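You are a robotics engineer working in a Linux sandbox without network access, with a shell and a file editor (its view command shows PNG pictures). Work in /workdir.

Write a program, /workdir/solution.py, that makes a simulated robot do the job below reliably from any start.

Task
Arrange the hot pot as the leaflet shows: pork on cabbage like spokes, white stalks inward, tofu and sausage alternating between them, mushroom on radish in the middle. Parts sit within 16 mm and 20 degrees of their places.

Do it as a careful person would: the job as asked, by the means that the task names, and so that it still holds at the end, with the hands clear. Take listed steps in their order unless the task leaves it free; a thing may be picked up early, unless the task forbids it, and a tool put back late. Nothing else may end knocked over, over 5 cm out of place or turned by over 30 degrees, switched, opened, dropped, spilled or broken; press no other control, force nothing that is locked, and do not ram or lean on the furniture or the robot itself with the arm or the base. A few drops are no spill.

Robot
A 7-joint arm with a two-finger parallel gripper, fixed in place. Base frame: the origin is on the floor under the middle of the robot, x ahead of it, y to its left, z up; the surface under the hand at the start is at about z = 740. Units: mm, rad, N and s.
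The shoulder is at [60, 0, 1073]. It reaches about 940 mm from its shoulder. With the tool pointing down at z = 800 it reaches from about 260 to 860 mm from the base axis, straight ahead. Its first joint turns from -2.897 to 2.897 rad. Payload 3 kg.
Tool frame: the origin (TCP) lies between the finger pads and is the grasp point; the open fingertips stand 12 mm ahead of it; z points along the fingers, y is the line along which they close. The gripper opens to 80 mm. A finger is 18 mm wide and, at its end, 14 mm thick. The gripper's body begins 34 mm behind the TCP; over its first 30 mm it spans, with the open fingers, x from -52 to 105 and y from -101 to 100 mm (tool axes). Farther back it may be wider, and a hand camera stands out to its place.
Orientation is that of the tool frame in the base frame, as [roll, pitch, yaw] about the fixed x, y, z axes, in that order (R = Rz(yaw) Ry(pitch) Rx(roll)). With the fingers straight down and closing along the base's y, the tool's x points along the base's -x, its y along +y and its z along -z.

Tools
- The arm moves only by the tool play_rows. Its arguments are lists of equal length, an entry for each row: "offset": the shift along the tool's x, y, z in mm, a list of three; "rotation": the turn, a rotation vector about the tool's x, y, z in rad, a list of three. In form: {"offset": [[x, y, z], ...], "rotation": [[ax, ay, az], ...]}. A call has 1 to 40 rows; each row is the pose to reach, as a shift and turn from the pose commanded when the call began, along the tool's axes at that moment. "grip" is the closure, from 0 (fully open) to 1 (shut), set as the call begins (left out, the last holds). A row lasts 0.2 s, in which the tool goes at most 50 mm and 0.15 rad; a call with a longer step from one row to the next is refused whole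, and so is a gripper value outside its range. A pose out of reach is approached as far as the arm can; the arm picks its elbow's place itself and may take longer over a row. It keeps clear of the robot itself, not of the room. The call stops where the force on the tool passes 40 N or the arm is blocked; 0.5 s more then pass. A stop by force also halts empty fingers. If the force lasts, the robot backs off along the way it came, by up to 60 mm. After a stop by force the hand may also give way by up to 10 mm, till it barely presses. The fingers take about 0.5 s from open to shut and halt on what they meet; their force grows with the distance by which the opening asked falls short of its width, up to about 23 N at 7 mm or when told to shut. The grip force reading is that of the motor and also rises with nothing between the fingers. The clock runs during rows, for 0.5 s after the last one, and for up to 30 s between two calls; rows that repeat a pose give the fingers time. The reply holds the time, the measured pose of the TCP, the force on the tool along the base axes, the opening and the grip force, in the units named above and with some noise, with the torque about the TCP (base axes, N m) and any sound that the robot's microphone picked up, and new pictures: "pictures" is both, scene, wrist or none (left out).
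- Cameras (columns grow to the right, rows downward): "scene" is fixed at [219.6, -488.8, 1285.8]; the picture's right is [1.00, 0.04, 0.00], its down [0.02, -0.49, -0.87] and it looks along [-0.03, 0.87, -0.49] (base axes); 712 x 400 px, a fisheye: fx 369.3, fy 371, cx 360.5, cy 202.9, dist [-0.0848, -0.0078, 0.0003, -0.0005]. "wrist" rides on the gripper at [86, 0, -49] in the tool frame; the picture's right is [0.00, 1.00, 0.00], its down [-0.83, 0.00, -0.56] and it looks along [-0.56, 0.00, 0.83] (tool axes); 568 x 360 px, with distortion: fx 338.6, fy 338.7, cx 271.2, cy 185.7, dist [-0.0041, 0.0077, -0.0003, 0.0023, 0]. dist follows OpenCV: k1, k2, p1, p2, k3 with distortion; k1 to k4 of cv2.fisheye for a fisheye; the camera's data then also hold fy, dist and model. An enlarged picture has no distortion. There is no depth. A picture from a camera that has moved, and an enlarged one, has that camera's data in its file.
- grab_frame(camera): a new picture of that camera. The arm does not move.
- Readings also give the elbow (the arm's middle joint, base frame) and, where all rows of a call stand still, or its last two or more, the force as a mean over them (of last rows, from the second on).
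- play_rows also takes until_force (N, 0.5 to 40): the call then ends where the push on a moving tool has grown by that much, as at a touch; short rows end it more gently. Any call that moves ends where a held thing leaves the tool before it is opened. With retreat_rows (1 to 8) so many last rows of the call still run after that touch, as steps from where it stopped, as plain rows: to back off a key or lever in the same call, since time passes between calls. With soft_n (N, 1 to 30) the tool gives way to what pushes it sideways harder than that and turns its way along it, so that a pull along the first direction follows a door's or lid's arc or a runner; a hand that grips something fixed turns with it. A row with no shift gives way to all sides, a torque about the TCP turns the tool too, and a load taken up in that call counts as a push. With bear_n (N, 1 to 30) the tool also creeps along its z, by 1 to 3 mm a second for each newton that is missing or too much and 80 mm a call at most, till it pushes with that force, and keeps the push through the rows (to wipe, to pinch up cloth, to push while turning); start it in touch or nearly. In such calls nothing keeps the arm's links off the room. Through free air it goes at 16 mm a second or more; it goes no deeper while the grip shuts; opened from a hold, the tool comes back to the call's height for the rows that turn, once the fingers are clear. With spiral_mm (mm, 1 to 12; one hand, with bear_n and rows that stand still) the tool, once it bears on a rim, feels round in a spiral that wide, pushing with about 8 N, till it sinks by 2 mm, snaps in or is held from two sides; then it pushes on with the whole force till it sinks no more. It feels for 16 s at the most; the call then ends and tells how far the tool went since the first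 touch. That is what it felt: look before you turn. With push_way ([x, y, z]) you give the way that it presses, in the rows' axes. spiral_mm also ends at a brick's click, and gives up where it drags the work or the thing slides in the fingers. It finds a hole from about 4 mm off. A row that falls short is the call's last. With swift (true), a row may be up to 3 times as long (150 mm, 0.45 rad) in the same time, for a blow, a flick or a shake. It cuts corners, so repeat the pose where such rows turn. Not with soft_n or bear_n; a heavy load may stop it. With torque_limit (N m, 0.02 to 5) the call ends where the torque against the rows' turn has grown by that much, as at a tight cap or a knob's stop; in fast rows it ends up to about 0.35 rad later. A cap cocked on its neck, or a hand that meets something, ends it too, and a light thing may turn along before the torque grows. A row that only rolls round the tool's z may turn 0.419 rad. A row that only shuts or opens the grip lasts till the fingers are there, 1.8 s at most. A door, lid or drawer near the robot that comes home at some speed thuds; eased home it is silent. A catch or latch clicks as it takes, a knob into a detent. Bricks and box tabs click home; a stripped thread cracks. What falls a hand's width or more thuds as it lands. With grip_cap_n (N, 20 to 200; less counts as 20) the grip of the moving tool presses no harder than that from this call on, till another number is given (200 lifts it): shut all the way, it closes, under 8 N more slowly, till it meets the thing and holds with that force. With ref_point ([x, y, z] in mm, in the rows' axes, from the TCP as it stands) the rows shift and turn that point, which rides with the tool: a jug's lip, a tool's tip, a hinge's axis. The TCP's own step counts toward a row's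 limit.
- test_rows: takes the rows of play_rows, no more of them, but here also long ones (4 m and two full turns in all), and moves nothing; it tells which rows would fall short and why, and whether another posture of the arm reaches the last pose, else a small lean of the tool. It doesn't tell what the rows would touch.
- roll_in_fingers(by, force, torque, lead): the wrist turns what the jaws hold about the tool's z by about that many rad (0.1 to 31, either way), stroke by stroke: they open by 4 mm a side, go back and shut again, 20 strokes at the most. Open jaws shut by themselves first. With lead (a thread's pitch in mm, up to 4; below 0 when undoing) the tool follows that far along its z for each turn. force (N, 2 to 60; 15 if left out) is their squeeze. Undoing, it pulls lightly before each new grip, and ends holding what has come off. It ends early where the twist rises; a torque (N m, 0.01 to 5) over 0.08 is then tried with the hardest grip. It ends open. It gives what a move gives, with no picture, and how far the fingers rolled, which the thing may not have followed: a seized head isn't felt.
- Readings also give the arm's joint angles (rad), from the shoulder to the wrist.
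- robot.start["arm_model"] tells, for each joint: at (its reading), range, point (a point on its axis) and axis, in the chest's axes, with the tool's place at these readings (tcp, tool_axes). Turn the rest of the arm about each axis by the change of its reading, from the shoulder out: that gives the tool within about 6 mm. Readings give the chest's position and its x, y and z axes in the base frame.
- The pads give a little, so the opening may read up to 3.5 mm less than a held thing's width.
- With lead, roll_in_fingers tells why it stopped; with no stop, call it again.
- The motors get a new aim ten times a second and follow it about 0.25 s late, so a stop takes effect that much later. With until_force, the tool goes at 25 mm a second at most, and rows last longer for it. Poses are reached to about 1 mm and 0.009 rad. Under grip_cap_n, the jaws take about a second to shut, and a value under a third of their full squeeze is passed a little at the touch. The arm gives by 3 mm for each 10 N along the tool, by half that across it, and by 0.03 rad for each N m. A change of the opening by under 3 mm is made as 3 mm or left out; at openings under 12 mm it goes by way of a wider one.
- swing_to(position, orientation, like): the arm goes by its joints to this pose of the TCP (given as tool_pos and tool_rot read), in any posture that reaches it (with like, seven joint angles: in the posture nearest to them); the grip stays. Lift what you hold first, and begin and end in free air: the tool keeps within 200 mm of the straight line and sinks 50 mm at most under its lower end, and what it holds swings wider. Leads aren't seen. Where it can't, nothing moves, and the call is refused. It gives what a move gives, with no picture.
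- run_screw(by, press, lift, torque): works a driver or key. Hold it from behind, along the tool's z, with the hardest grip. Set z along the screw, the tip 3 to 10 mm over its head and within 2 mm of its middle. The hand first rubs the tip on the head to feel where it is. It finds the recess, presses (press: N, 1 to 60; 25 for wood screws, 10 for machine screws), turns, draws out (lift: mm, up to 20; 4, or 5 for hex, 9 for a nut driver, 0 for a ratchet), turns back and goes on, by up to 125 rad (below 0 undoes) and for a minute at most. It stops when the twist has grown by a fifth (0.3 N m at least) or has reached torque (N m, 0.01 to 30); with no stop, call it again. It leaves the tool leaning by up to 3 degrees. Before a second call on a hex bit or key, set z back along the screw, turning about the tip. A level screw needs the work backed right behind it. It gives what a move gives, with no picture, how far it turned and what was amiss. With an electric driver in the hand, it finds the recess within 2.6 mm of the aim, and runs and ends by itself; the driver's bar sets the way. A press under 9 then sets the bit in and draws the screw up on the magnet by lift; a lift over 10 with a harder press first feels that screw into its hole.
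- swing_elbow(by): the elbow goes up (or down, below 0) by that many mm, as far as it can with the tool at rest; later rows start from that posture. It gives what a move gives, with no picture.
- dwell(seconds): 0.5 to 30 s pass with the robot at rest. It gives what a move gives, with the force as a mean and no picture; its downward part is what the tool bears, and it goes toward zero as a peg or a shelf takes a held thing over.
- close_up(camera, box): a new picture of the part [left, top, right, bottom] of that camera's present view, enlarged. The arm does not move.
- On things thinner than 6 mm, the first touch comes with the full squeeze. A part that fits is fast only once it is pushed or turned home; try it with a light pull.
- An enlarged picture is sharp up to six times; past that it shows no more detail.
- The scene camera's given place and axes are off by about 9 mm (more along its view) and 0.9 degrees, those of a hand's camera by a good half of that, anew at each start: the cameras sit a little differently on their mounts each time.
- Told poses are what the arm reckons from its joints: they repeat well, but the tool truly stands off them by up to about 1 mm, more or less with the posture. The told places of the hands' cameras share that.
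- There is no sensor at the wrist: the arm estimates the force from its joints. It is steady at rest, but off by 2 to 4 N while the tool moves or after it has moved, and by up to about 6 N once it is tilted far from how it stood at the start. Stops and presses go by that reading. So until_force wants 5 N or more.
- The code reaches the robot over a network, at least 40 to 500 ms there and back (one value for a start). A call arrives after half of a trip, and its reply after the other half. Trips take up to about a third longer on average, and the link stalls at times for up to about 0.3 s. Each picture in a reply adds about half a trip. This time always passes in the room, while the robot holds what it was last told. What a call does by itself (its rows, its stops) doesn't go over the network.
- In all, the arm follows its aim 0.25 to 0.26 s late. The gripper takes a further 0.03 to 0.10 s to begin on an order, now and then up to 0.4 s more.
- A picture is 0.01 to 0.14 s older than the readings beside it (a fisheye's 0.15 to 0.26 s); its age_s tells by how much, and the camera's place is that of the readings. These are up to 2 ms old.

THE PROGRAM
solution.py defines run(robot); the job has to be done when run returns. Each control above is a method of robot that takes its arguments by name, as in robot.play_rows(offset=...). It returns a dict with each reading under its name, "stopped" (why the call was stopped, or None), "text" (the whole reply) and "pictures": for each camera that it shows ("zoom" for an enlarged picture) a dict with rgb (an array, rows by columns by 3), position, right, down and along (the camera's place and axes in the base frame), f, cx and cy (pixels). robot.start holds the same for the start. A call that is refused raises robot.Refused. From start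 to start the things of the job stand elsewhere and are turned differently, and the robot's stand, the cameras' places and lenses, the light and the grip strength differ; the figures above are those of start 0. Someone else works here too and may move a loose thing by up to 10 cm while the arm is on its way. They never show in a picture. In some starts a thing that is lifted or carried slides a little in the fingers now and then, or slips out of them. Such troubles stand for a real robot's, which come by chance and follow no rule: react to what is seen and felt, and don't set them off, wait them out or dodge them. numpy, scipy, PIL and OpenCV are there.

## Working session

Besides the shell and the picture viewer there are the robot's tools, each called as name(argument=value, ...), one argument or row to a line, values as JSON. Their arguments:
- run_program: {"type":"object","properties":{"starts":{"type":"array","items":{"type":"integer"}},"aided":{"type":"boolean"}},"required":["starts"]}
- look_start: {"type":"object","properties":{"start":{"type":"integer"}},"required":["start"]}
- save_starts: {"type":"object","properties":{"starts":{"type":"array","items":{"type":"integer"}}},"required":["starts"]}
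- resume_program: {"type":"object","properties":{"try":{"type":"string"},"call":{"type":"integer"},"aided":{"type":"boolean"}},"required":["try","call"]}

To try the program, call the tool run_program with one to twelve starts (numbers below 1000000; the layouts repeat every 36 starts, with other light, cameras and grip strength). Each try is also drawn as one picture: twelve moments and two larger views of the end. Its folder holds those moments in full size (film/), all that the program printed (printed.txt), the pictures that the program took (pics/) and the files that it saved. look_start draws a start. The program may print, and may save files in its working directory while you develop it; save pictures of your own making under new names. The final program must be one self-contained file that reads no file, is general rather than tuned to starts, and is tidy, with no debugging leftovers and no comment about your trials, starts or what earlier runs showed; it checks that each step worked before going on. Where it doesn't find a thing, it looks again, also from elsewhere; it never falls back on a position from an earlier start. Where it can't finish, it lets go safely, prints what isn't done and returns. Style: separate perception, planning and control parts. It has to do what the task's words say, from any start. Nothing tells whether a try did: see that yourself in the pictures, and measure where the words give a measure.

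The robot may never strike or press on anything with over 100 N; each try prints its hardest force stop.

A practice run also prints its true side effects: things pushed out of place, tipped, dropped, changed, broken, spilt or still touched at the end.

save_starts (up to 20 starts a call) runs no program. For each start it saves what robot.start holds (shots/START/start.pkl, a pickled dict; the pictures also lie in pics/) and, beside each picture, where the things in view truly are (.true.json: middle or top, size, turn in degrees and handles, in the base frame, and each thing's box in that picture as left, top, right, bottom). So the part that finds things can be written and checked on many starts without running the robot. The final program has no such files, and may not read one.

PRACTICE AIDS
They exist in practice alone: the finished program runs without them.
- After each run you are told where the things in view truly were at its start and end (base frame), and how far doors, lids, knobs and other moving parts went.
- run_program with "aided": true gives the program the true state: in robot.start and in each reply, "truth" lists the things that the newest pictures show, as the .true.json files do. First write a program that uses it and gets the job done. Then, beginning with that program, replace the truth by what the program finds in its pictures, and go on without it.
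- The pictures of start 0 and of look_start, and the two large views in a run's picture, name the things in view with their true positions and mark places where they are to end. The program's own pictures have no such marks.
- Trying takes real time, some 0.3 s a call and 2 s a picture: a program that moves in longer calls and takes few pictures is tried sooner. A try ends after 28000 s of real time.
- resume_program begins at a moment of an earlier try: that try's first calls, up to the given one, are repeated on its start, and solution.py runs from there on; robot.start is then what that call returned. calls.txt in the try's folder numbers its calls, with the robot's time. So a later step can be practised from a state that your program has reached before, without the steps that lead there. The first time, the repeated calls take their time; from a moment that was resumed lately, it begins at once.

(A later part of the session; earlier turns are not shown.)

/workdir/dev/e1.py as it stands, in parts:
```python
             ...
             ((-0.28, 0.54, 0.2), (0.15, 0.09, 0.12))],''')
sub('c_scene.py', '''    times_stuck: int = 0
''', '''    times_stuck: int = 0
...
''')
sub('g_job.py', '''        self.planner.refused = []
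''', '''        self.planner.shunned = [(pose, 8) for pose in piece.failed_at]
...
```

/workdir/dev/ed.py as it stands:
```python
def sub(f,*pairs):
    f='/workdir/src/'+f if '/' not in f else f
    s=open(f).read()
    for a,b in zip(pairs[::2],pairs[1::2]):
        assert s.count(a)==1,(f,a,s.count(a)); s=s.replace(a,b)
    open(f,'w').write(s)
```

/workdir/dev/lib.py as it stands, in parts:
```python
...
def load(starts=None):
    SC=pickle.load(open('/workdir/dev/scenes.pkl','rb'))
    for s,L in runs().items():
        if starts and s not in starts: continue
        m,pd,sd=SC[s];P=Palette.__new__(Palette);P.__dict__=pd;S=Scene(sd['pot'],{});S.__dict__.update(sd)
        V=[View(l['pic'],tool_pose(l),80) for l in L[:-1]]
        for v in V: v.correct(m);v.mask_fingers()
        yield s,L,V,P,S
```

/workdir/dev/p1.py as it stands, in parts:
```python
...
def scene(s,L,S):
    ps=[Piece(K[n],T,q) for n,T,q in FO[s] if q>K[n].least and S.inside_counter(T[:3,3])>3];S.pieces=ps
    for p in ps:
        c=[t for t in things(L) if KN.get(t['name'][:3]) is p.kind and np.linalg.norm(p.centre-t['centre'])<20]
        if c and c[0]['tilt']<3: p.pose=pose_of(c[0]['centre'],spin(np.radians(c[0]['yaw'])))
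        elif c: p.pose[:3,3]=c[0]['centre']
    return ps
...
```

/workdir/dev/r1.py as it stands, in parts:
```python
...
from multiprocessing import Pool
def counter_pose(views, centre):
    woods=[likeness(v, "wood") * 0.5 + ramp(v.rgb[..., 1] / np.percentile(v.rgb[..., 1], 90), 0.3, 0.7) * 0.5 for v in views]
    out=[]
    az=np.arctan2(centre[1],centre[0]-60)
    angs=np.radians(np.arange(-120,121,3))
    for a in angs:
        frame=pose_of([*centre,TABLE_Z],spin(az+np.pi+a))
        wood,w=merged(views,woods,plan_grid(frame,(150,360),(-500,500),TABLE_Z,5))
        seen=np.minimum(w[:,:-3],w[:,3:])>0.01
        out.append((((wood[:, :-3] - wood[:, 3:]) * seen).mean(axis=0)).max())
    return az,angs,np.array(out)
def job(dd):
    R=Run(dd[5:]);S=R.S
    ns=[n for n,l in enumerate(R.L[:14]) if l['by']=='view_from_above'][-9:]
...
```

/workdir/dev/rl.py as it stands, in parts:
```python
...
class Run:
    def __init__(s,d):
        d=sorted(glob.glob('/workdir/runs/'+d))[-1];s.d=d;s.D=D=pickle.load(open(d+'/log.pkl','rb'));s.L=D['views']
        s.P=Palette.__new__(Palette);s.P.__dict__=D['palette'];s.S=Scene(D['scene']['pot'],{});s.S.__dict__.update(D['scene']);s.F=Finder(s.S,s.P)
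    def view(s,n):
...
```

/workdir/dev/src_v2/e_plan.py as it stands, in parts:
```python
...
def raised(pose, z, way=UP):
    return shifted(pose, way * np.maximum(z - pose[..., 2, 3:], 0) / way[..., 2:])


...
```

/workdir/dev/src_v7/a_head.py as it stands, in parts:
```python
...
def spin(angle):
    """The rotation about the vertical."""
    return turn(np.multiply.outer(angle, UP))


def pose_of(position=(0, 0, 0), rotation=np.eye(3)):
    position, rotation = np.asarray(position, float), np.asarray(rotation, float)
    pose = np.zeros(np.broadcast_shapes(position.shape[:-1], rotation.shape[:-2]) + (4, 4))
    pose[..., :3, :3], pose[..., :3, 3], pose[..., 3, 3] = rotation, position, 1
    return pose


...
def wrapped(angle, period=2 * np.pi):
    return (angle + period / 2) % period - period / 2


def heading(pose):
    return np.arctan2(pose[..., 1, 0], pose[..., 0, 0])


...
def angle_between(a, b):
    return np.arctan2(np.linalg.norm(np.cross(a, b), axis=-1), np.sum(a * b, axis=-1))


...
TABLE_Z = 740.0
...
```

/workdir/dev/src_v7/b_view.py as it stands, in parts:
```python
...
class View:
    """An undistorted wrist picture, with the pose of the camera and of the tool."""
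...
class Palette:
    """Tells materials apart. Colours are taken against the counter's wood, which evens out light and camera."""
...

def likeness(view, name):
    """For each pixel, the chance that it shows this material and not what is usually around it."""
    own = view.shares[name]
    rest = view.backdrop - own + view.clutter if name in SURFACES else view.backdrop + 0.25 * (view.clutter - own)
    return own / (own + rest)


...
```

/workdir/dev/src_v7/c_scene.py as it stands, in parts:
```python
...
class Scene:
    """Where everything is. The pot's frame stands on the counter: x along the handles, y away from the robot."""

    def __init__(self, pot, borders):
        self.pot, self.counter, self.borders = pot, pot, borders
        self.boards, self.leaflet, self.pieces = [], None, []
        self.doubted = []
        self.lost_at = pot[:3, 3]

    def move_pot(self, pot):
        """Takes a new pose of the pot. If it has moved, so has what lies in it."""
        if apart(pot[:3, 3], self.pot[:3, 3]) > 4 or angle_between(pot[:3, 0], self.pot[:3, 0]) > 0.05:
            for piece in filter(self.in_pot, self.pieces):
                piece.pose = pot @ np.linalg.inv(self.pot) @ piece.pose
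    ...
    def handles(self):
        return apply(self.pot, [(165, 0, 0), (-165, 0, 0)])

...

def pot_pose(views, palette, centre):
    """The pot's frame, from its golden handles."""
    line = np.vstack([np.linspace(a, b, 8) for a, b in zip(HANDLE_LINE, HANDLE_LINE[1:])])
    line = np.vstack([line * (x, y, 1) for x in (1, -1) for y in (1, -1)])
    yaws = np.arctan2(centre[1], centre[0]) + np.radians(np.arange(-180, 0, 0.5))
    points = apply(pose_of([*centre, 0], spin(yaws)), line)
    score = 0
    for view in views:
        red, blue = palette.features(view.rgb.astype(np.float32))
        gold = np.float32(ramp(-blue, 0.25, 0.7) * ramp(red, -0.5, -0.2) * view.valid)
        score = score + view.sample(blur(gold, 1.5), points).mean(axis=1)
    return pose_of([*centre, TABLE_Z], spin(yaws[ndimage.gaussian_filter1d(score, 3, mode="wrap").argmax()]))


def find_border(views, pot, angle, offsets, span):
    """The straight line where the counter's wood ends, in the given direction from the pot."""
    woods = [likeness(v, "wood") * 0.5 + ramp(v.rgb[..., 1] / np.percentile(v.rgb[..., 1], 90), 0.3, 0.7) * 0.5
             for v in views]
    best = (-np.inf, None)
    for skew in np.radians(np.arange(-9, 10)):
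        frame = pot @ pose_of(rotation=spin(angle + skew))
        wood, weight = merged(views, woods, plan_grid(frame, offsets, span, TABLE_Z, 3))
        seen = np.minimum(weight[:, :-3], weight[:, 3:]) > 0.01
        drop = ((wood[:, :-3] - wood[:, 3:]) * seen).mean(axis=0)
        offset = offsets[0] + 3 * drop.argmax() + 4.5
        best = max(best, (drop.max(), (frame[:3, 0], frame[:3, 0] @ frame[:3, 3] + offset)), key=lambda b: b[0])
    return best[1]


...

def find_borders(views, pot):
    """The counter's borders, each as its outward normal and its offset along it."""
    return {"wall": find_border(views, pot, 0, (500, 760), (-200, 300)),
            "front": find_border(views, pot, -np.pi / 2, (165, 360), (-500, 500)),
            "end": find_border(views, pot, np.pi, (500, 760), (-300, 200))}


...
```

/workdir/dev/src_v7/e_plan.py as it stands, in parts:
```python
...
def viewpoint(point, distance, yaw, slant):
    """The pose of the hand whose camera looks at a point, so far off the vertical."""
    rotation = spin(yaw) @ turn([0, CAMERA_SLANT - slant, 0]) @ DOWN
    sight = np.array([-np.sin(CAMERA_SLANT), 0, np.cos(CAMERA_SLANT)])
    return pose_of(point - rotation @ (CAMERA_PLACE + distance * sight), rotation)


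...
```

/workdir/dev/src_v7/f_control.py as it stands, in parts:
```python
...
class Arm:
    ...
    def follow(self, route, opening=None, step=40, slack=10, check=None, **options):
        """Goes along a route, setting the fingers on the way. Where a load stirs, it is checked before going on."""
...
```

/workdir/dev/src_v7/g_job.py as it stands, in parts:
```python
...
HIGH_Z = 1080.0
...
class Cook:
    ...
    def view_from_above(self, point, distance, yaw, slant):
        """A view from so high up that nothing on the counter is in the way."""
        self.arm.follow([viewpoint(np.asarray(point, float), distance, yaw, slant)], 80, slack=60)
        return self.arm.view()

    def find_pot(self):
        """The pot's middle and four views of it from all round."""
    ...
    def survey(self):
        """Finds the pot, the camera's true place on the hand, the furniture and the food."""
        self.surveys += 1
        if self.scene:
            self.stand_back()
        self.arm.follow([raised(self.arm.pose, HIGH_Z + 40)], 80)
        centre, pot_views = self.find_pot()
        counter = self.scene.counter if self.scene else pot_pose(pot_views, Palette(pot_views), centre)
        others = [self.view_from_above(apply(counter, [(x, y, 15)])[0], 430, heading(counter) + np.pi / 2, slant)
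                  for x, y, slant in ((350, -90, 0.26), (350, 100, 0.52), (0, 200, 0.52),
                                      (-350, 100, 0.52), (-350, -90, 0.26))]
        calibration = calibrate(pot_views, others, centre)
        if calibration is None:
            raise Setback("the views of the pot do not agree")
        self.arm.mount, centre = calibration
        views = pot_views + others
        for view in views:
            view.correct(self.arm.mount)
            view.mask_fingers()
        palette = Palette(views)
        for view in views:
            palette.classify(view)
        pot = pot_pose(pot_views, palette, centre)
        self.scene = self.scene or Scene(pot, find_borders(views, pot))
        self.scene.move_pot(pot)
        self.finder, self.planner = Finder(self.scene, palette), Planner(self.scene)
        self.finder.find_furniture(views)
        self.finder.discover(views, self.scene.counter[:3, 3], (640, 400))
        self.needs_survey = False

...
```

```bash
cd /workdir/dev; cat > e10.py <<'E'
from ed import sub
sub('c_scene.py',
'''    """Where everything is. The pot's frame stands on the counter: x along the handles, y away from the robot."""

    def __init__(self, pot, borders):
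        self.pot, self.counter, self.borders = pot, pot, borders
''',
'''    """Where everything is. The pot's frame stands on the counter, with its x along the handles."""

    def __init__(self, pot, counter, borders):
        self.pot, self.counter, self.borders = pot, counter, borders
''',
'''def pot_pose(views, palette, centre):
    """The pot's frame, from its golden handles."""
''',
'''def pot_pose(views, palette, centre, about):
    """The pot's frame, from its golden handles. Of its two headings, the one nearer to a given one is taken."""
''',
'''    yaws = np.arctan2(centre[1], centre[0]) + np.radians(np.arange(-180, 0, 0.5))
''',
'''    yaws = about + np.radians(np.arange(-90, 90, 0.5))
''',
'''def find_border(views, pot, angle, offsets, span):
    """The straight line where the counter's wood ends, in the given direction from the pot."""
''',
'''def find_border(views, origin, angle, offsets, span, skews=range(-7, 8)):
    """The straight line where the counter's wood ends, in about the given direction from a frame's origin."""
''',
'''    for skew in np.radians(np.arange(-9, 10)):
        frame = pot @ pose_of(rotation=spin(angle + skew))
''',
'''    for skew in np.radians(skews):
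        frame = origin @ pose_of(rotation=spin(angle + skew))
''',
'''def find_borders(views, pot):
    """The counter's borders, each as its outward normal and its offset along it."""
    return {"wall": find_border(views, pot, 0, (500, 760), (-200, 300)),
            "front": find_border(views, pot, -np.pi / 2, (165, 360), (-500, 500)),
            "end": find_border(views, pot, np.pi, (500, 760), (-300, 200))}
''',
'''def counter_pose(views, centre):
    """The counter's frame under the pot's middle: x along the front edge, y away from the robot."""
    under_pot, to_robot = pose_of([*centre, TABLE_Z]), np.arctan2(-centre[1], -centre[0])
    front = find_border(views, under_pot, to_robot, (165, 360), (-500, 500), range(-54, 55, 2))[0]
    return under_pot @ pose_of(rotation=spin(np.arctan2(front[0], -front[1])))


def find_borders(views, counter):
    """The counter's borders, each as its outward normal and its offset along it."""
    return {"wall": find_border(views, counter, 0, (500, 760), (-200, 300)),
            "front": find_border(views, counter, -np.pi / 2, (165, 360), (-500, 500)),
            "end": find_border(views, counter, np.pi, (500, 760), (-300, 200))}
''')
sub('b_view.py',
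'''def likeness(view, name):
''',
'''def classify(views):
    """Tells the materials apart in these views. Returns the palette that they give."""
    palette = Palette(views)
    for view in views:
        palette.classify(view)
    return palette


def likeness(view, name):
''')
sub('g_job.py',
'''        self.arm.follow([viewpoint(np.asarray(point, float), distance, yaw, slant)], 80, slack=60)
''',
'''        self.arm.follow([viewpoint(np.asarray(point, float), distance, yaw, slant)], 80, slack=150)
''',
'''        self.arm.follow([raised(self.arm.pose, HIGH_Z + 40)], 80)
        centre, pot_views = self.find_pot()
        counter = self.scene.counter if self.scene else pot_pose(pot_views, Palette(pot_views), centre)
''',
'''        self.arm.follow([raised(self.arm.pose, HIGH_Z + 40)], 80, slack=100)
        centre, pot_views = self.find_pot()
        classify(pot_views)
        counter = self.scene.counter if self.scene else counter_pose(pot_views, centre)
''',
'''        palette = Palette(views)
        for view in views:
            palette.classify(view)
        pot = pot_pose(pot_views, palette, centre)
        self.scene = self.scene or Scene(pot, find_borders(views, pot))
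''',
'''        palette = classify(views)
        pot = pot_pose(pot_views, palette, centre, heading(self.scene.pot) if self.scene else heading(counter) + 0.8)
        if self.scene is None:
            counter = counter_pose(views, centre)
            self.scene = Scene(pot, counter, find_borders(views, counter))
''')
E
python3 e10.py; cd ..; sed -i "s/Scene(D\['scene'\]\['pot'\],{})/Scene(D['scene']['pot'],None,{})/" dev/rl.py; sed -i "s/Scene(sd\['pot'\],{})/Scene(sd['pot'],None,{})/" dev/lib.py; grep -n "scene.pot\b\|\.counter" src/d_find.py src/e_plan.py; cat src/d_find.py
```

```text
src/d_find.py:29:        points = plan_grid(pose_of(around, self.scene.counter[:3, :3]), (-reach[0], reach[0]), (-reach[1], reach[1]),
src/d_find.py:129:        beyond_rim = apart(pose[:3, 3], self.scene.pot[:3, 3]) - POT_RADIUS
src/d_find.py:131:            top = (pose[:3, 3] - self.scene.pot[:3, 3]) * (beyond_rim, beyond_rim, 0)
src/d_find.py:185:        middle = np.array([*self.scene.pot[:2, 3], POT_RIM_Z])
src/e_plan.py:201:        beyond_rim = apart(points, self.scene.pot[:3, 3]) - POT_RADIUS
src/e_plan.py:210:        middle = self.scene.pot[:2, 3]
src/e_plan.py:224:        detours = ([self.safest_detour(start, goal)] if loaded else []) + [[], [self.scene.pot[:2, 3]]]
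src/e_plan.py:249:        pose, count = place.pose(self.scene.pot), place.kind.symmetry or 12
src/e_plan.py:257:        from_pot = apart(spots, self.scene.pot[:3, 3])
src/e_plan.py:268:        spots = plan_grid(self.scene.counter, (-480, 481), (-160, 161), 0, 16).reshape(-1, 3)
src/e_plan.py:276:        by_pot = ramp(apart(spots, self.scene.pot[:3, 3]), 360, 260) + (surface == "wood")
src/e_plan.py:310:        inward = unit(self.scene.pot[:2, 3] - goal.poses[:, :2, 3]) * 0.7 * goal.play


NEARBY = (2.5, 2.5, 2.5, 0.1, 0.17, 0.17)
LEVEL_BONUS = 0.1


class Finder:
    """Finds the pieces of food in views, by fitting their known shapes to colour outlines and edges."""

    def __init__(self, scene, palette):
        self.scene, self.palette = scene, palette
        self.rng = np.random.default_rng(0)

    def prepare(self, view):
        if view.shares is None:
            self.palette.classify(view)
            view.mask(apply(self.scene.leaflet, LEAFLET.corners), 2)
        return view

    def find_furniture(self, views):
        self.scene.boards = [find_board(views, self.scene, colour, self.rng) for colour in BOARD_COLOURS]
        self.scene.leaflet = find_leaflet(views, self.scene, self.rng)
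        for view in views:
            view.mask(apply(self.scene.leaflet, LEAFLET.corners), 2)

    def spots(self, kind, views, around, reach, lift=0):
        """The places near a point whose colour is most like the kind's, best first, each with how like it is."""
        grain = 2.5
        points = plan_grid(pose_of(around, self.scene.counter[:3, :3]), (-reach[0], reach[0]), (-reach[1], reach[1]),
                           TABLE_Z + 8 + kind.solid.size[2] * 0.75 + lift, grain)
        views = [self.prepare(view) for view in views]
        chances = [likeness(view, kind.name) for view in views]
        for (view, chance), piece in itertools.product(zip(views, chances), self.scene.pieces):
            if piece.seen_closely and (piece.kind is kind or not self.scene.in_pot(piece)):
                chance[view.covered_by(apply(piece.pose, piece.kind.solid.corners))] = 0
        image, weight = merged(views, chances, points)
        usable = np.float32((weight > 1e-3) & (self.scene.inside_counter(points) > 3))
        offsets = np.dstack(np.mgrid[-24:25, -24:25]) * grain
        score = np.zeros_like(image)
        for angle in np.arange(0, np.pi, np.pi / 8 if kind.symmetry == 1 else np.pi):
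            inset = (abs(offsets @ spin(angle)[:2, :2]) / (kind.solid.size[:2] / 2)) ** 3
            inner, outer = np.float32(inset.sum(axis=2) < 0.8), np.float32(abs(inset.sum(axis=2) - 2.6) < 1.2)
            inside, outside = (cv2.filter2D(image * usable, -1, k / k.sum()) /
                               np.maximum(cv2.filter2D(usable, -1, k / k.sum()), 0.6) for k in (inner, outer))
            score = np.maximum(score, inside - outside)
        peaks = (score == ndimage.maximum_filter(score, int(kind.solid.size[1] * 0.9 / grain))) & (score > 0.15)
        return sorted(zip(score[peaks], points[peaks]), key=lambda spot: -spot[0])[:2 * kind.count + 10]

    def patches(self, kind, views, centre, others):
        """The views' parts around a point, less what the pot's wall and other pieces hide."""
        patches = []
        for view in map(self.prepare, views):
            valid = view.valid.copy()
            for panel in self.scene.pot_panels():
                offset = panel[1:3].mean(axis=0) - centre
                if offset[:2] @ unit(view.eye[:2] - centre[:2]) > 0.7 * np.linalg.norm(offset[:2]) and offset[2] > 0:
                    valid[view.covered_by(panel)] = 0
            for other in others:
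                nearer = np.linalg.norm(centre - view.eye) - np.linalg.norm(other.centre - view.eye)
                if nearer > 5 and apart(other.centre, centre) < 100 and other.centre[2] > centre[2] - 10:
                    valid[view.covered_by(apply(other.pose, other.kind.solid.corners))] = 0
            patches.append(Patch(view, likeness(view, kind.name), valid, centre, kind.solid.radius + 28))
        return patches

    def scorer(self, kind, patches, others):
        """A function that rates poses by their outline, by the views' accord on the top and by how they rest."""
        def score(poses):
            sunk, loose = self.scene.unrest(kind.solid, poses, others)
            value = np.mean([patch.match(kind.solid, poses)[0] for patch in patches], axis=0)
            if kind in (PORK, CABBAGE, MUSHROOM) and len(patches) > 1:
                pairs = itertools.combinations([patch.pattern(kind.solid, poses) for patch in patches], 2)
                value += 0.35 * np.mean([(a * b).sum(axis=1) for a, b in pairs], axis=0)
            return value - 0.03 * np.maximum(sunk - 1, 0) - 0.02 * np.clip(loose - 0.5, 0, 7)
        return score

    def search(self, score, pose, spread, period, samples, rounds):
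        """The best pose within a spread of (x, y, z, yaw, tilt, tilt) around the given one."""
        def poses(x):
            tilts = turn(x[..., [4, 5, 3]] * (1, 1, 0))
            return pose_of(pose[:3, 3] + x[..., :3], tilts @ spin(x[..., 3]) @ pose[:3, :3])

        starts = self.rng.normal(size=(samples, 6)) * spread
        starts[::3, 4:] = 0
        starts = starts[np.argsort(-score(poses(starts)))[:samples // 20]]
        starts = np.repeat(starts, 10, axis=0)
        starts += self.rng.normal(size=starts.shape) * np.minimum(spread, (4, 4, 4, 0.3, 0.25, 0.25)) / 2
        starts = starts[np.argsort(-score(poses(starts)))[:32]]
        starts[:, 3] = starts[0, 3] + wrapped(starts[:, 3] - starts[0, 3], period)
        best, value = evolve(lambda x: score(poses(x)), starts, rounds, self.rng)
        return poses(best), value

    def tumbled(self, solid, score, spot, rounds):
        """Good poses near a spot, with their scores, for a piece that may lie any way up and lean on anything."""
        rotations = Rotation.random(4000, self.rng).as_matrix()
        starts = pose_of(self.rng.normal(spot, 9, (4000, 3)), rotations)
        starts = raised(starts, TABLE_Z + solid.depth(rotations)[:, None])
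        starts = starts[np.argsort(-score(starts))[:6]]
        results = [self.search(score, start, (5, 5, 5, 0.25, 0.3, 0.3), 2 * np.pi, 300, 15) for start in starts]
        pose, value = self.search(score, max(results, key=lambda result: result[1])[0], NEARBY, 2 * np.pi, 200, rounds)
        return [(pose, value - LEVEL_BONUS)]

    def fit(self, kind, views, spot, others, known=None, afresh=True, tumbled=False, rounds=30):
        """The piece of this kind at a spot, as the views show it. A known pose is refined, and others are tried."""
        patches = self.patches(kind, views, spot, others)
        score = self.scorer(kind, patches, others)
        half = kind.solid.size / 2
        results = [] if known is None else [self.search(score, known, NEARBY, 2 * np.pi, 200, rounds)]
        lies = [(np.eye(3), half[2], np.pi / 2 if kind is TOFU else np.pi), (ON_SIDE, half[1], np.pi)]
        for lie, height, period in lies[:2 if tumbled or kind in (TOFU, SAUSAGE) else 1] * afresh:
            start = pose_of([*spot[:2], self.scene.floor_under(spot, others) + height], lie)
            pose = self.search(score, start, (4, 4, 4, 2, 0.25, 0.25), period, 400, rounds // 2)[0]
            results.append(self.search(score, self.right_way_round(kind, pose, views), NEARBY, 2 * np.pi, 200, rounds))
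        if tumbled:
            results += self.tumbled(kind.solid, score, spot, rounds)
        pose, value = max(results, key=lambda result: result[1] + 0.5 * tumbled * quality(kind, result[0], patches))
        pose = self.right_way_round(kind, pose, views)
        if angle_between(pose[:3, 2], UP) < 0.3:
            level = pose_of([*pose[:2, 3], self.scene.floor_under(pose[:3, 3], others) + half[2]], spin(heading(pose)))
            level, level_value = self.search(score, level, (2, 2, 0, 0.06, 0, 0), 2 * np.pi, 100, 10)
            pose = level if level_value + LEVEL_BONUS > value else pose
        return Piece(kind, self.right_side_up(pose, known), quality(kind, pose, patches))

    def right_side_up(self, pose, known):
        """A piece on its side has tipped off a board or the pot's rim and faces away from it, unless it is known."""
        if pose[2, 2] > 0.4:
            return pose
        board = min(self.scene.boards, key=lambda board: apart(board[:3, 3], pose[:3, 3]))
        top = board[:3, :3] @ ((pose[:3, 3] - board[:3, 3]) @ board[:3, :3] / BOARD.size * (1, 1, 0)) ** 7
        beyond_rim = apart(pose[:3, 3], self.scene.pot[:3, 3]) - POT_RADIUS
        if beyond_rim < min(BOARD.distance(board, pose[:3, 3]), 70):
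            top = (pose[:3, 3] - self.scene.pot[:3, 3]) * (beyond_rim, beyond_rim, 0)
        if known is not None and known[2, 2] < 0.4 and abs(known[:3, 2] @ pose[:3, 2]) > 0.7:
            top = known[:3, 2]
        return pose if pose[:3, 2] @ top > 0 else pose @ pose_of(rotation=turn([np.pi, 0, 0]))

    def right_way_round(self, kind, pose, views):
        """Turns a pose that fits the outline so that the leaf or the fat, and the top, are where they are seen."""
        if pose[2, 2] < 0:
            pose = pose @ pose_of(rotation=turn([np.pi, 0, 0]))
        if kind.symmetry != 1:
            return pose
        if kind is CABBAGE:
            marks = np.array([(x, y, 8) for x in (22, 26, 30) for y in (-10, -7, 7, 10)])
        else:
            marks = np.array([(x, y, 6) for x in range(-22, 23, 4) for y in (-13.5, -5)])
        points = apply(pose, np.array([marks, marks * (-1, -1, 1)]))
        lead = 0
        for view in views:
            red, blue = self.palette.features(view.sample(view.rgb, points).astype(np.float32))
            mark = (-blue if kind is CABBAGE else red).clip(-1, 1)
            lead += ((mark[0] - mark[1]) * (view.sample(view.valid, points) > 0).all(axis=0)).sum()
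        return pose if lead >= 0 else pose @ pose_of(rotation=spin(np.pi))

    def agreement(self, piece, views):
        """For each view: how well it bears out the piece where it is believed to be, and how much of it is in view."""
        patches = self.patches(piece.kind, views, piece.centre, self.scene.besides(piece))
        fits, shares = np.array([patch.match(piece.kind.solid, piece.pose[None]) for patch in patches])[..., 0].T
        return fits / np.maximum(shares, 0.3), shares

    def revise(self, piece, views, wanted):
        """Corrects a piece's pose from these views if they show it, and forgets the piece if it is not there."""
        fits, shares = self.agreement(piece, views)
        shown = shares > (0.4 if wanted else 0.7)
        if not wanted and (shown.sum() < 2 or piece.seen_closely and fits[shown].min() > 0.8 * piece.quality):
            return
        views = [view for view, shows in zip(views, shown) if shows] or views
        suspect = piece.setbacks > 0 or piece.quality < piece.kind.least + 0.15
        found = self.fit(piece.kind, views, piece.centre, self.scene.besides(piece), piece.pose,
                         tumbled=wanted and suspect)
        if found.quality < piece.kind.least:
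            self.scene.forget(piece)
        else:
            piece.pose, piece.quality, piece.seen_closely = found.pose, found.quality, True

    def has_moved(self, piece, view):
        """Whether a view that should show a piece does not show it where it was."""
        if not piece.seen_closely or self.scene.lying_on(piece) or angle_between(view.eye - piece.centre, UP) > 0.9:
            return False
        (fit,), (share,) = self.agreement(piece, [view])
        return share > 0.6 and fit < 0.45 * piece.quality

    def pot_has_moved(self, view):
        """Whether a view that should show the pot's far rim against the bare counter does not show it there."""
        outward = np.column_stack([circle(1, 120), np.zeros(120)])
        middle = np.array([*self.scene.pot[:2, 3], POT_RIM_Z])
        points = middle + np.multiply.outer(POT_RADIUS + np.array([-7, 7]), outward)
        seen = self.prepare(view).sample(view.valid, points).all(axis=0)
        seen &= (np.sum((points[0] - view.eye) * outward, axis=1) > 0) & (angle_between(view.eye - points[0], UP) < 1)
        behind = layers((view.onto_plane(view.project(points[1]), TABLE_Z), TABLE_Z + 6))
        seen &= (self.scene.distance(behind, self.scene.pieces) > 5) & (self.scene.inside_counter(behind) > 10)
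        inside, outside = view.sample(np.log(blur(view.rgb[..., 0].astype(np.float32), 1.5) + 10), points)
        return seen.sum() >= 8 and np.mean((outside - inside)[seen] > 0.25) < 0.4

    def refine(self, piece, views):
        """By how much these views shift a piece sideways."""
        found = self.fit(piece.kind, views, piece.centre, self.scene.besides(piece), piece.pose, afresh=False)
        return (found.centre - piece.centre) * (1, 1, 0)

    def in_hand(self, kind, view, grasp):
        """The grasp that a view shows on the piece that should be in the fingers, or None if it is not there."""
        held = np.linalg.inv(grasp)
        patch = Patch(self.prepare(view), likeness(view, kind.name), view.valid,
                      (view.tool @ held)[:3, 3], kind.solid.radius + 20, 0.4)
        spread = np.array([2.0, 1.0, 4.0, 0.15])

        def slid(x):
            return pose_of(x[..., :3], turn(x[..., 3:] * (0, 1, 0))) @ held

        def score(x):
            fits, shares = patch.match(kind.solid, view.tool @ slid(x))
            return fits / np.maximum(shares, 0.2) - 0.02 * ((x / spread) ** 2).sum(axis=1)

        starts = self.rng.normal(size=(300, 4)) * spread * 1.3
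        best, value = evolve(score, starts[np.argsort(-score(starts))[:24]], 20, self.rng)
        if value < 0.33:
            return None
        return np.linalg.inv(slid(best)) if np.linalg.norm(best[:3]) > 4 or abs(best[3]) > 0.3 else grasp

    def fallen(self, kind, views, around, reach, known):
        """A list with a piece near a point that lies in no usual way, if there is one."""
        def free(point):
            return all(other.kind.solid.distance(other.pose, point) > 2 for other in known)

        spots = [spot for lift in (-4, 12, 28) for spot in self.spots(kind, views, around, reach, lift)]
        spots = [spot for _, spot in sorted(spots, key=lambda spot: -spot[0]) if free(spot - 4 * UP)]
        for spot in spots[:4]:
            shown = best_views(views, spot, 3)
            piece = len(shown) > 1 and self.fit(kind, shown, spot, known, tumbled=True)
            if piece and piece.quality > kind.least + 0.05 and free(piece.centre):
                return [piece]
        return []

    def discover(self, views, around, reach):
        """Adds the pieces within reach of a point that these views show and that are not known yet."""
        for kind in KINDS:
            lacking, known, found = self.scene.lacking(kind), self.scene.pieces, []
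            for _, spot in self.spots(kind, views, around, reach):
                taken = any(overlaps(spot, piece, kind) for piece in known + found)
                shown = best_views(views, spot, 3)
                if not taken and len(shown) > (0 if lacking else 1):
                    found += [self.fit(kind, shown, spot, known)]
                    found = [piece for piece in found if piece.quality >= kind.least
                             and not any(overlaps(piece.centre, other, kind) for other in known)]
            if len(found) < lacking and self.scene.lost_at is not None:
                found += self.fallen(kind, views, around, reach, known + found)
            found.sort(key=lambda piece: -piece.quality)
            known += [piece for rank, piece in enumerate(found) if rank < lacking or piece.quality > kind.least + 0.15]

    def update(self, views, around, reach, wanted=None):
        """Brings what is known of the surroundings of a point up to date."""
        for piece in sorted(self.scene.pieces, key=lambda piece: apart(piece.centre, around)):
            if apart(piece.centre, around) < reach + 30 and (piece is wanted or not self.scene.lying_on(piece)):
                self.revise(piece, views, piece is wanted)
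        self.discover(views, around, (reach, reach))


def quality(kind, pose, patches):
    """How well all the views bear out the outline of a piece at this pose."""
    fits, shares = np.array([patch.match(kind.solid, pose[None]) for patch in patches])[..., 0].T
    weakest = (fits / np.maximum(shares, 0.01))[shares >= min(0.5, shares.max())].min()
    return min(fits.sum() / max(shares.sum(), 0.7), 1.6 * weakest)


def overlaps(point, piece, kind):
    """Whether what looks like a kind at a point is better explained by a piece that is there."""
    if (piece.kind, kind) in ((CABBAGE, PORK), (RADISH, MUSHROOM), (CABBAGE, SAUSAGE), (CABBAGE, MUSHROOM)):
        return False
    return piece.kind.solid.distance(piece.pose, np.array([*point[:2], piece.centre[2]])) < 4


def best_views(views, point, count):
    """The nearest views that show the surroundings of a point."""
    ring = point + np.column_stack([circle(25, 8), np.zeros(8)])
    shown = [view.sample(view.valid, ring[None]).mean() / np.linalg.norm(point - view.eye) for view in views]
    return [views[k] for k in np.argsort(shown)[::-1][:count] if shown[k] >= 0.4 * max(shown)]
```

```bash
cd /workdir; sed -i 's/skews=range(-7, 8)/skews=range(-3, 4)/' src/c_scene.py; cat > dev/r2.py <<'E'
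from rl import *
from multiprocessing import Pool
def job(dd):
    R=Run(dd[5:]);S=R.S;d=np.degrees
    ns=[n for n,l in enumerate(R.L[:14]) if l['by']=='view_from_above'][-9:]
    V=[]
    for n in ns[:4]:
        l=R.L[n];V.append(View(dict(l['pic'],rgb=cv2.imdecode(l['jpg'],1)),l['tool'],l['gap']))
    classify(V);c=S.counter[:2,3]
    t=time.time();C0=counter_pose(V,c)
    V=[R.view(n) for n in ns];P=classify(V);C=counter_pose(V,c);B=find_borders(V,C);t=time.time()-t
    pot=pot_pose(V[:4],P,c,heading(C)+.8)
    return np.r_[d(wrapped(heading(C0)-heading(C))),d(wrapped(heading(C)-heading(S.counter))),d(wrapped(heading(pot)-heading(S.counter))),[B[k][1]-B[k][0]@C[:3,3]-S.borders[k][1]+S.borders[k][0]@C[:3,3] for k in B],[d(angle_between(B[k][0],S.borders[k][0])) for k in B],t]
if __name__=='__main__':
    with Pool(2) as p: A=np.array(p.map(job,sorted(glob.glob('runs/03[4-7]_*')+glob.glob('runs/043_*'))))
    print(A.min(0));print(A.max(0));print(A.std(0))
E
export OMP_NUM_THREADS=1 OPENBLAS_NUM_THREADS=1; time python3 dev/r2.py; dev/build.sh
```

```text
[-2.   -3.   -0.16 -3.   -3.   -3.    0.    0.    0.    2.26]
[2.   2.5  0.34 3.   3.   3.   0.5  0.5  0.5  3.93]
[0.85 1.23 0.21 0.94 1.39 0.77 0.25 0.25 0.25 0.36]
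2130 solution.py
real	1m36.247s
user	2m45.544s
sys	0m5.773s
```

run_program(
  starts=[25,30,61,124],
  aided=true,
)

```text
start 25: the program ran to its end; ended at 991 s after 619 calls; force stops 0; side effects: none; picture: runs/046_start25/film.png
truly, at the start (base frame, mm): shallow pot middle [495.0, 341.0, 765.0], turned 44.0 degrees; cabbage stack middle [293.0, 438.0, 756.0], turned 126.0 degrees; pork slice middle [549.0, 95.0, 758.0], turned -154.0 degrees; tofu cube middle [705.0, 213.0, 764.0], turned -42.0 degrees; cabbage stack middle [168.0, 484.0, 760.0], turned 140.0 degrees; pork slice middle [592.0, 40.0, 758.0], turned 65.0 degrees; tofu cube middle [886.0, 97.0, 759.0], turned 175.0 degrees; cabbage stack middle [230.0, 378.0, 756.0], turned 125.0 degrees; pork slice middle [676.0, -68.0, 753.0], turned 133.0 degrees; tofu cube middle [810.0, 108.0, 764.0], turned -47.0 degrees; cabbage stack middle [208.0, 649.0, 760.0], turned 47.0 degrees; pork slice middle [656.0, 164.0, 758.0], turned 46.0 degrees; blood sausage slice middle [753.0, 315.0, 756.0], turned 14.0 degrees; cabbage stack middle [260.0, 597.0, 760.0], turned 44.0 degrees; pork slice middle [727.0, 153.0, 758.0], turned 29.0 degrees; blood sausage slice middle [853.0, 279.0, 750.0], turned -132.0 degrees
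truly, at the end (base frame, mm): shallow pot middle [495.0, 341.0, 765.0], turned 44.0 degrees; cabbage stack middle [578.0, 317.0, 754.0], turned -17.0 degrees; pork slice middle [434.0, 282.0, 768.0], turned -138.0 degrees; tofu cube middle [397.0, 317.0, 758.0], turned 15.0 degrees; cabbage stack middle [516.0, 258.0, 754.0], turned -72.0 degrees; pork slice middle [514.0, 260.0, 768.0], turned -77.0 degrees; tofu cube middle [525.0, 444.0, 758.0], turned 74.0 degrees; cabbage stack middle [413.0, 365.0, 754.0], turned 164.0 degrees; pork slice middle [555.0, 401.0, 768.0], turned 45.0 degrees; tofu cube middle [563.0, 269.0, 758.0], turned -137.0 degrees; cabbage stack middle [432.0, 282.0, 754.0], turned -133.0 degrees; pork slice middle [413.0, 364.0, 768.0], turned 162.0 degrees; blood sausage slice middle [598.0, 366.0, 756.0], turned 163.0 degrees; cabbage stack middle [475.0, 424.0, 754.0], turned 103.0 degrees; pork slice middle [476.0, 423.0, 768.0], turned 103.0 degrees; blood sausage slice middle [419.0, 421.0, 756.0], turned 174.0 degrees
Trying again: the hand ended 13 mm short (stopped in row 5: the force on the tool changed by as much as was asked; the commanded pose now lies on the row's line, as far along as the tool got).
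The hot pot is arranged.

start 30: the program ran to its end; ended at 1011 s after 592 calls; force stops 0; side effects: none; picture: runs/046_start30/film.png
truly, at the start (base frame, mm): shallow pot middle [501.0, 371.0, 765.0], turned -42.0 degrees; cabbage stack middle [130.0, 571.0, 760.0], turned 43.0 degrees; pork slice middle [581.0, 109.0, 758.0], turned 147.0 degrees; tofu cube middle [705.0, 213.0, 764.0], turned -42.0 degrees; cabbage stack middle [182.0, 519.0, 760.0], turned 41.0 degrees; pork slice middle [628.0, -20.0, 753.0], turned -50.0 degrees; tofu cube middle [786.0, 142.0, 764.0], turned 99.0 degrees; cabbage stack middle [226.0, 456.0, 760.0], turned -103.0 degrees; pork slice middle [713.0, -40.0, 758.0], turned 35.0 degrees; tofu cube middle [888.0, 103.0, 759.0], turned -58.0 degrees; cabbage stack middle [240.0, 614.0, 760.0], turned -14.0 degrees; pork slice middle [644.0, 158.0, 758.0], turned 78.0 degrees; blood sausage slice middle [820.0, 313.0, 750.0], turned 40.0 degrees; cabbage stack middle [97.0, 623.0, 755.0], turned 48.0 degrees; pork slice middle [709.0, 112.0, 758.0], turned 47.0 degrees; blood sausage slice middle [916.0, 223.0, 750.0], turned -169.0 degrees
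truly, at the end (base frame, mm): shallow pot middle [501.0, 371.0, 765.0], turned -42.0 degrees; cabbage stack middle [418.0, 346.0, 754.0], turned -161.0 degrees; pork slice middle [516.0, 455.0, 768.0], turned 77.0 degrees; tofu cube middle [468.0, 468.0, 758.0], turned -162.0 degrees; cabbage stack middle [481.0, 289.0, 754.0], turned -101.0 degrees; pork slice middle [563.0, 315.0, 768.0], turned -43.0 degrees; tofu cube middle [433.0, 298.0, 758.0], turned -132.0 degrees; cabbage stack middle [565.0, 313.0, 754.0], turned -42.0 degrees; pork slice middle [482.0, 291.0, 768.0], turned -103.0 degrees; tofu cube middle [605.0, 352.0, 758.0], turned -12.0 degrees; cabbage stack middle [584.0, 398.0, 754.0], turned 19.0 degrees; pork slice middle [438.0, 429.0, 768.0], turned 137.0 degrees; blood sausage slice middle [402.0, 392.0, 756.0], turned 85.0 degrees; cabbage stack middle [437.0, 430.0, 754.0], turned 139.0 degrees; pork slice middle [420.0, 346.0, 768.0], turned -163.0 degrees; blood sausage slice middle [532.0, 268.0, 756.0], turned 119.0 degrees
The hot pot is arranged.

start 61: the program ran to its end; ended at 1019 s after 969 calls; force stops 0; side effects: none; picture: runs/046_start61/film.png
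truly, at the start (base frame, mm): shallow pot middle [495.0, 341.0, 765.0], turned 44.0 degrees; cabbage stack middle [293.0, 438.0, 756.0], turned 126.0 degrees; pork slice middle [549.0, 95.0, 758.0], turned -154.0 degrees; tofu cube middle [705.0, 213.0, 764.0], turned -42.0 degrees; cabbage stack middle [168.0, 484.0, 760.0], turned 140.0 degrees; pork slice middle [592.0, 40.0, 758.0], turned 65.0 degrees; tofu cube middle [886.0, 97.0, 759.0], turned 175.0 degrees; cabbage stack middle [230.0, 378.0, 756.0], turned 125.0 degrees; pork slice middle [676.0, -68.0, 753.0], turned 133.0 degrees; tofu cube middle [810.0, 108.0, 764.0], turned -47.0 degrees; cabbage stack middle [208.0, 649.0, 760.0], turned 47.0 degrees; pork slice middle [656.0, 164.0, 758.0], turned 46.0 degrees; blood sausage slice middle [753.0, 315.0, 756.0], turned 14.0 degrees; cabbage stack middle [260.0, 597.0, 760.0], turned 44.0 degrees; pork slice middle [727.0, 153.0, 758.0], turned 29.0 degrees; blood sausage slice middle [853.0, 279.0, 750.0], turned -132.0 degrees
truly, at the end (base frame, mm): shallow pot middle [495.0, 341.0, 765.0], turned 44.0 degrees; cabbage stack middle [293.0, 438.0, 756.0], turned 126.0 degrees; pork slice middle [549.0, 95.0, 758.0], turned -154.0 degrees; tofu cube middle [705.0, 213.0, 764.0], turned -42.0 degrees; cabbage stack middle [168.0, 484.0, 760.0], turned 140.0 degrees; pork slice middle [592.0, 40.0, 758.0], turned 65.0 degrees; tofu cube middle [886.0, 97.0, 759.0], turned 175.0 degrees; cabbage stack middle [230.0, 378.0, 756.0], turned 125.0 degrees; pork slice middle [676.0, -68.0, 753.0], turned 133.0 degrees; tofu cube middle [810.0, 108.0, 764.0], turned -47.0 degrees; cabbage stack middle [208.0, 649.0, 760.0], turned 47.0 degrees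; pork slice middle [656.0, 164.0, 758.0], turned 46.0 degrees; blood sausage slice middle [753.0, 315.0, 756.0], turned 14.0 degrees; cabbage stack middle [260.0, 597.0, 760.0], turned 44.0 degrees; pork slice middle [727.0, 153.0, 758.0], turned 29.0 degrees; blood sausage slice middle [853.0, 279.0, 750.0], turned -132.0 degrees
Not done: cabbage at 300 degrees, cabbage at 60 degrees, cabbage at 240 degrees, cabbage at 120 degrees, cabbage at 180 degrees, sausage at 210 degrees, sausage at 90 degrees, sausage at 330 degrees, tofu at 150 degrees, tofu at 270 degrees, tofu at 30 degrees, mushroom in the middle, pork at 180 degrees, pork at 120 degrees, pork at 240 degrees, pork at 60 degrees, pork at 300 degrees, pork at 0 degrees.

start 124: the program ran to its end; ended at 997 s after 628 calls; force stops 0; side effects: none; picture: runs/046_start124/film.png
truly, at the start (base frame, mm): shallow pot middle [451.0, -242.0, 765.0], turned -90.0 degrees; cabbage stack middle [287.0, 218.0, 760.0], turned 53.0 degrees; pork slice middle [437.0, -576.0, 758.0], turned -7.0 degrees; tofu cube middle [462.0, -460.0, 764.0], turned 108.0 degrees; cabbage stack middle [330.0, 108.0, 760.0], turned -8.0 degrees; pork slice middle [295.0, -532.0, 758.0], turned 55.0 degrees; tofu cube middle [281.0, -704.0, 752.0], turned -30.0 degrees; cabbage stack middle [275.0, 21.0, 760.0], turned -20.0 degrees; pork slice middle [336.0, -646.0, 758.0], turned -4.0 degrees; tofu cube middle [362.0, -567.0, 764.0], turned -150.0 degrees; cabbage stack middle [579.0, 225.0, 757.0], turned -82.0 degrees; pork slice middle [419.0, -513.0, 758.0], turned 174.0 degrees; blood sausage slice middle [600.0, -467.0, 758.0], turned 50.0 degrees; cabbage stack middle [440.0, 100.0,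 760.0], turned -5.0 degrees; pork slice middle [357.0, -707.0, 753.0], turned 164.0 degrees; blood sausage slice middle [615.0, -643.0, 750.0], turned -27.0 degrees
truly, at the end (base frame, mm): shallow pot middle [451.0, -242.0, 765.0], turned -90.0 degrees; cabbage stack middle [377.0, -198.0, 754.0], turned 147.0 degrees; pork slice middle [527.0, -204.0, 768.0], turned 29.0 degrees; tofu cube middle [500.0, -155.0, 758.0], turned -30.0 degrees; cabbage stack middle [452.0, -154.0, 754.0], turned 90.0 degrees; pork slice middle [377.0, -199.0, 768.0], turned 149.0 degrees; tofu cube middle [501.0, -328.0, 758.0], turned 121.0 degrees; cabbage stack middle [377.0, -283.0, 754.0], turned -150.0 degrees; pork slice middle [377.0, -282.0, 768.0], turned -151.0 degrees; tofu cube middle [350.0, -239.0, 758.0], turned 91.0 degrees; cabbage stack middle [527.0, -200.0, 754.0], turned 30.0 degrees; pork slice middle [451.0, -156.0, 768.0], turned 87.0 degrees; blood sausage slice middle [552.0, -244.0, 756.0], turned 92.0 degrees; cabbage stack middle [525.0, -284.0, 754.0], turned -30.0 degrees; pork slice middle [452.0, -325.0, 768.0], turned -92.0 degrees; blood sausage slice middle [397.0, -328.0, 756.0], turned -47.0 degrees
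Trying again: the hand ended 11 mm short (stopped in row 6: the force on the tool changed by as much as was asked; the commanded pose now lies on the row's line, as far along as the tool got).
The hot pot is arranged.
```

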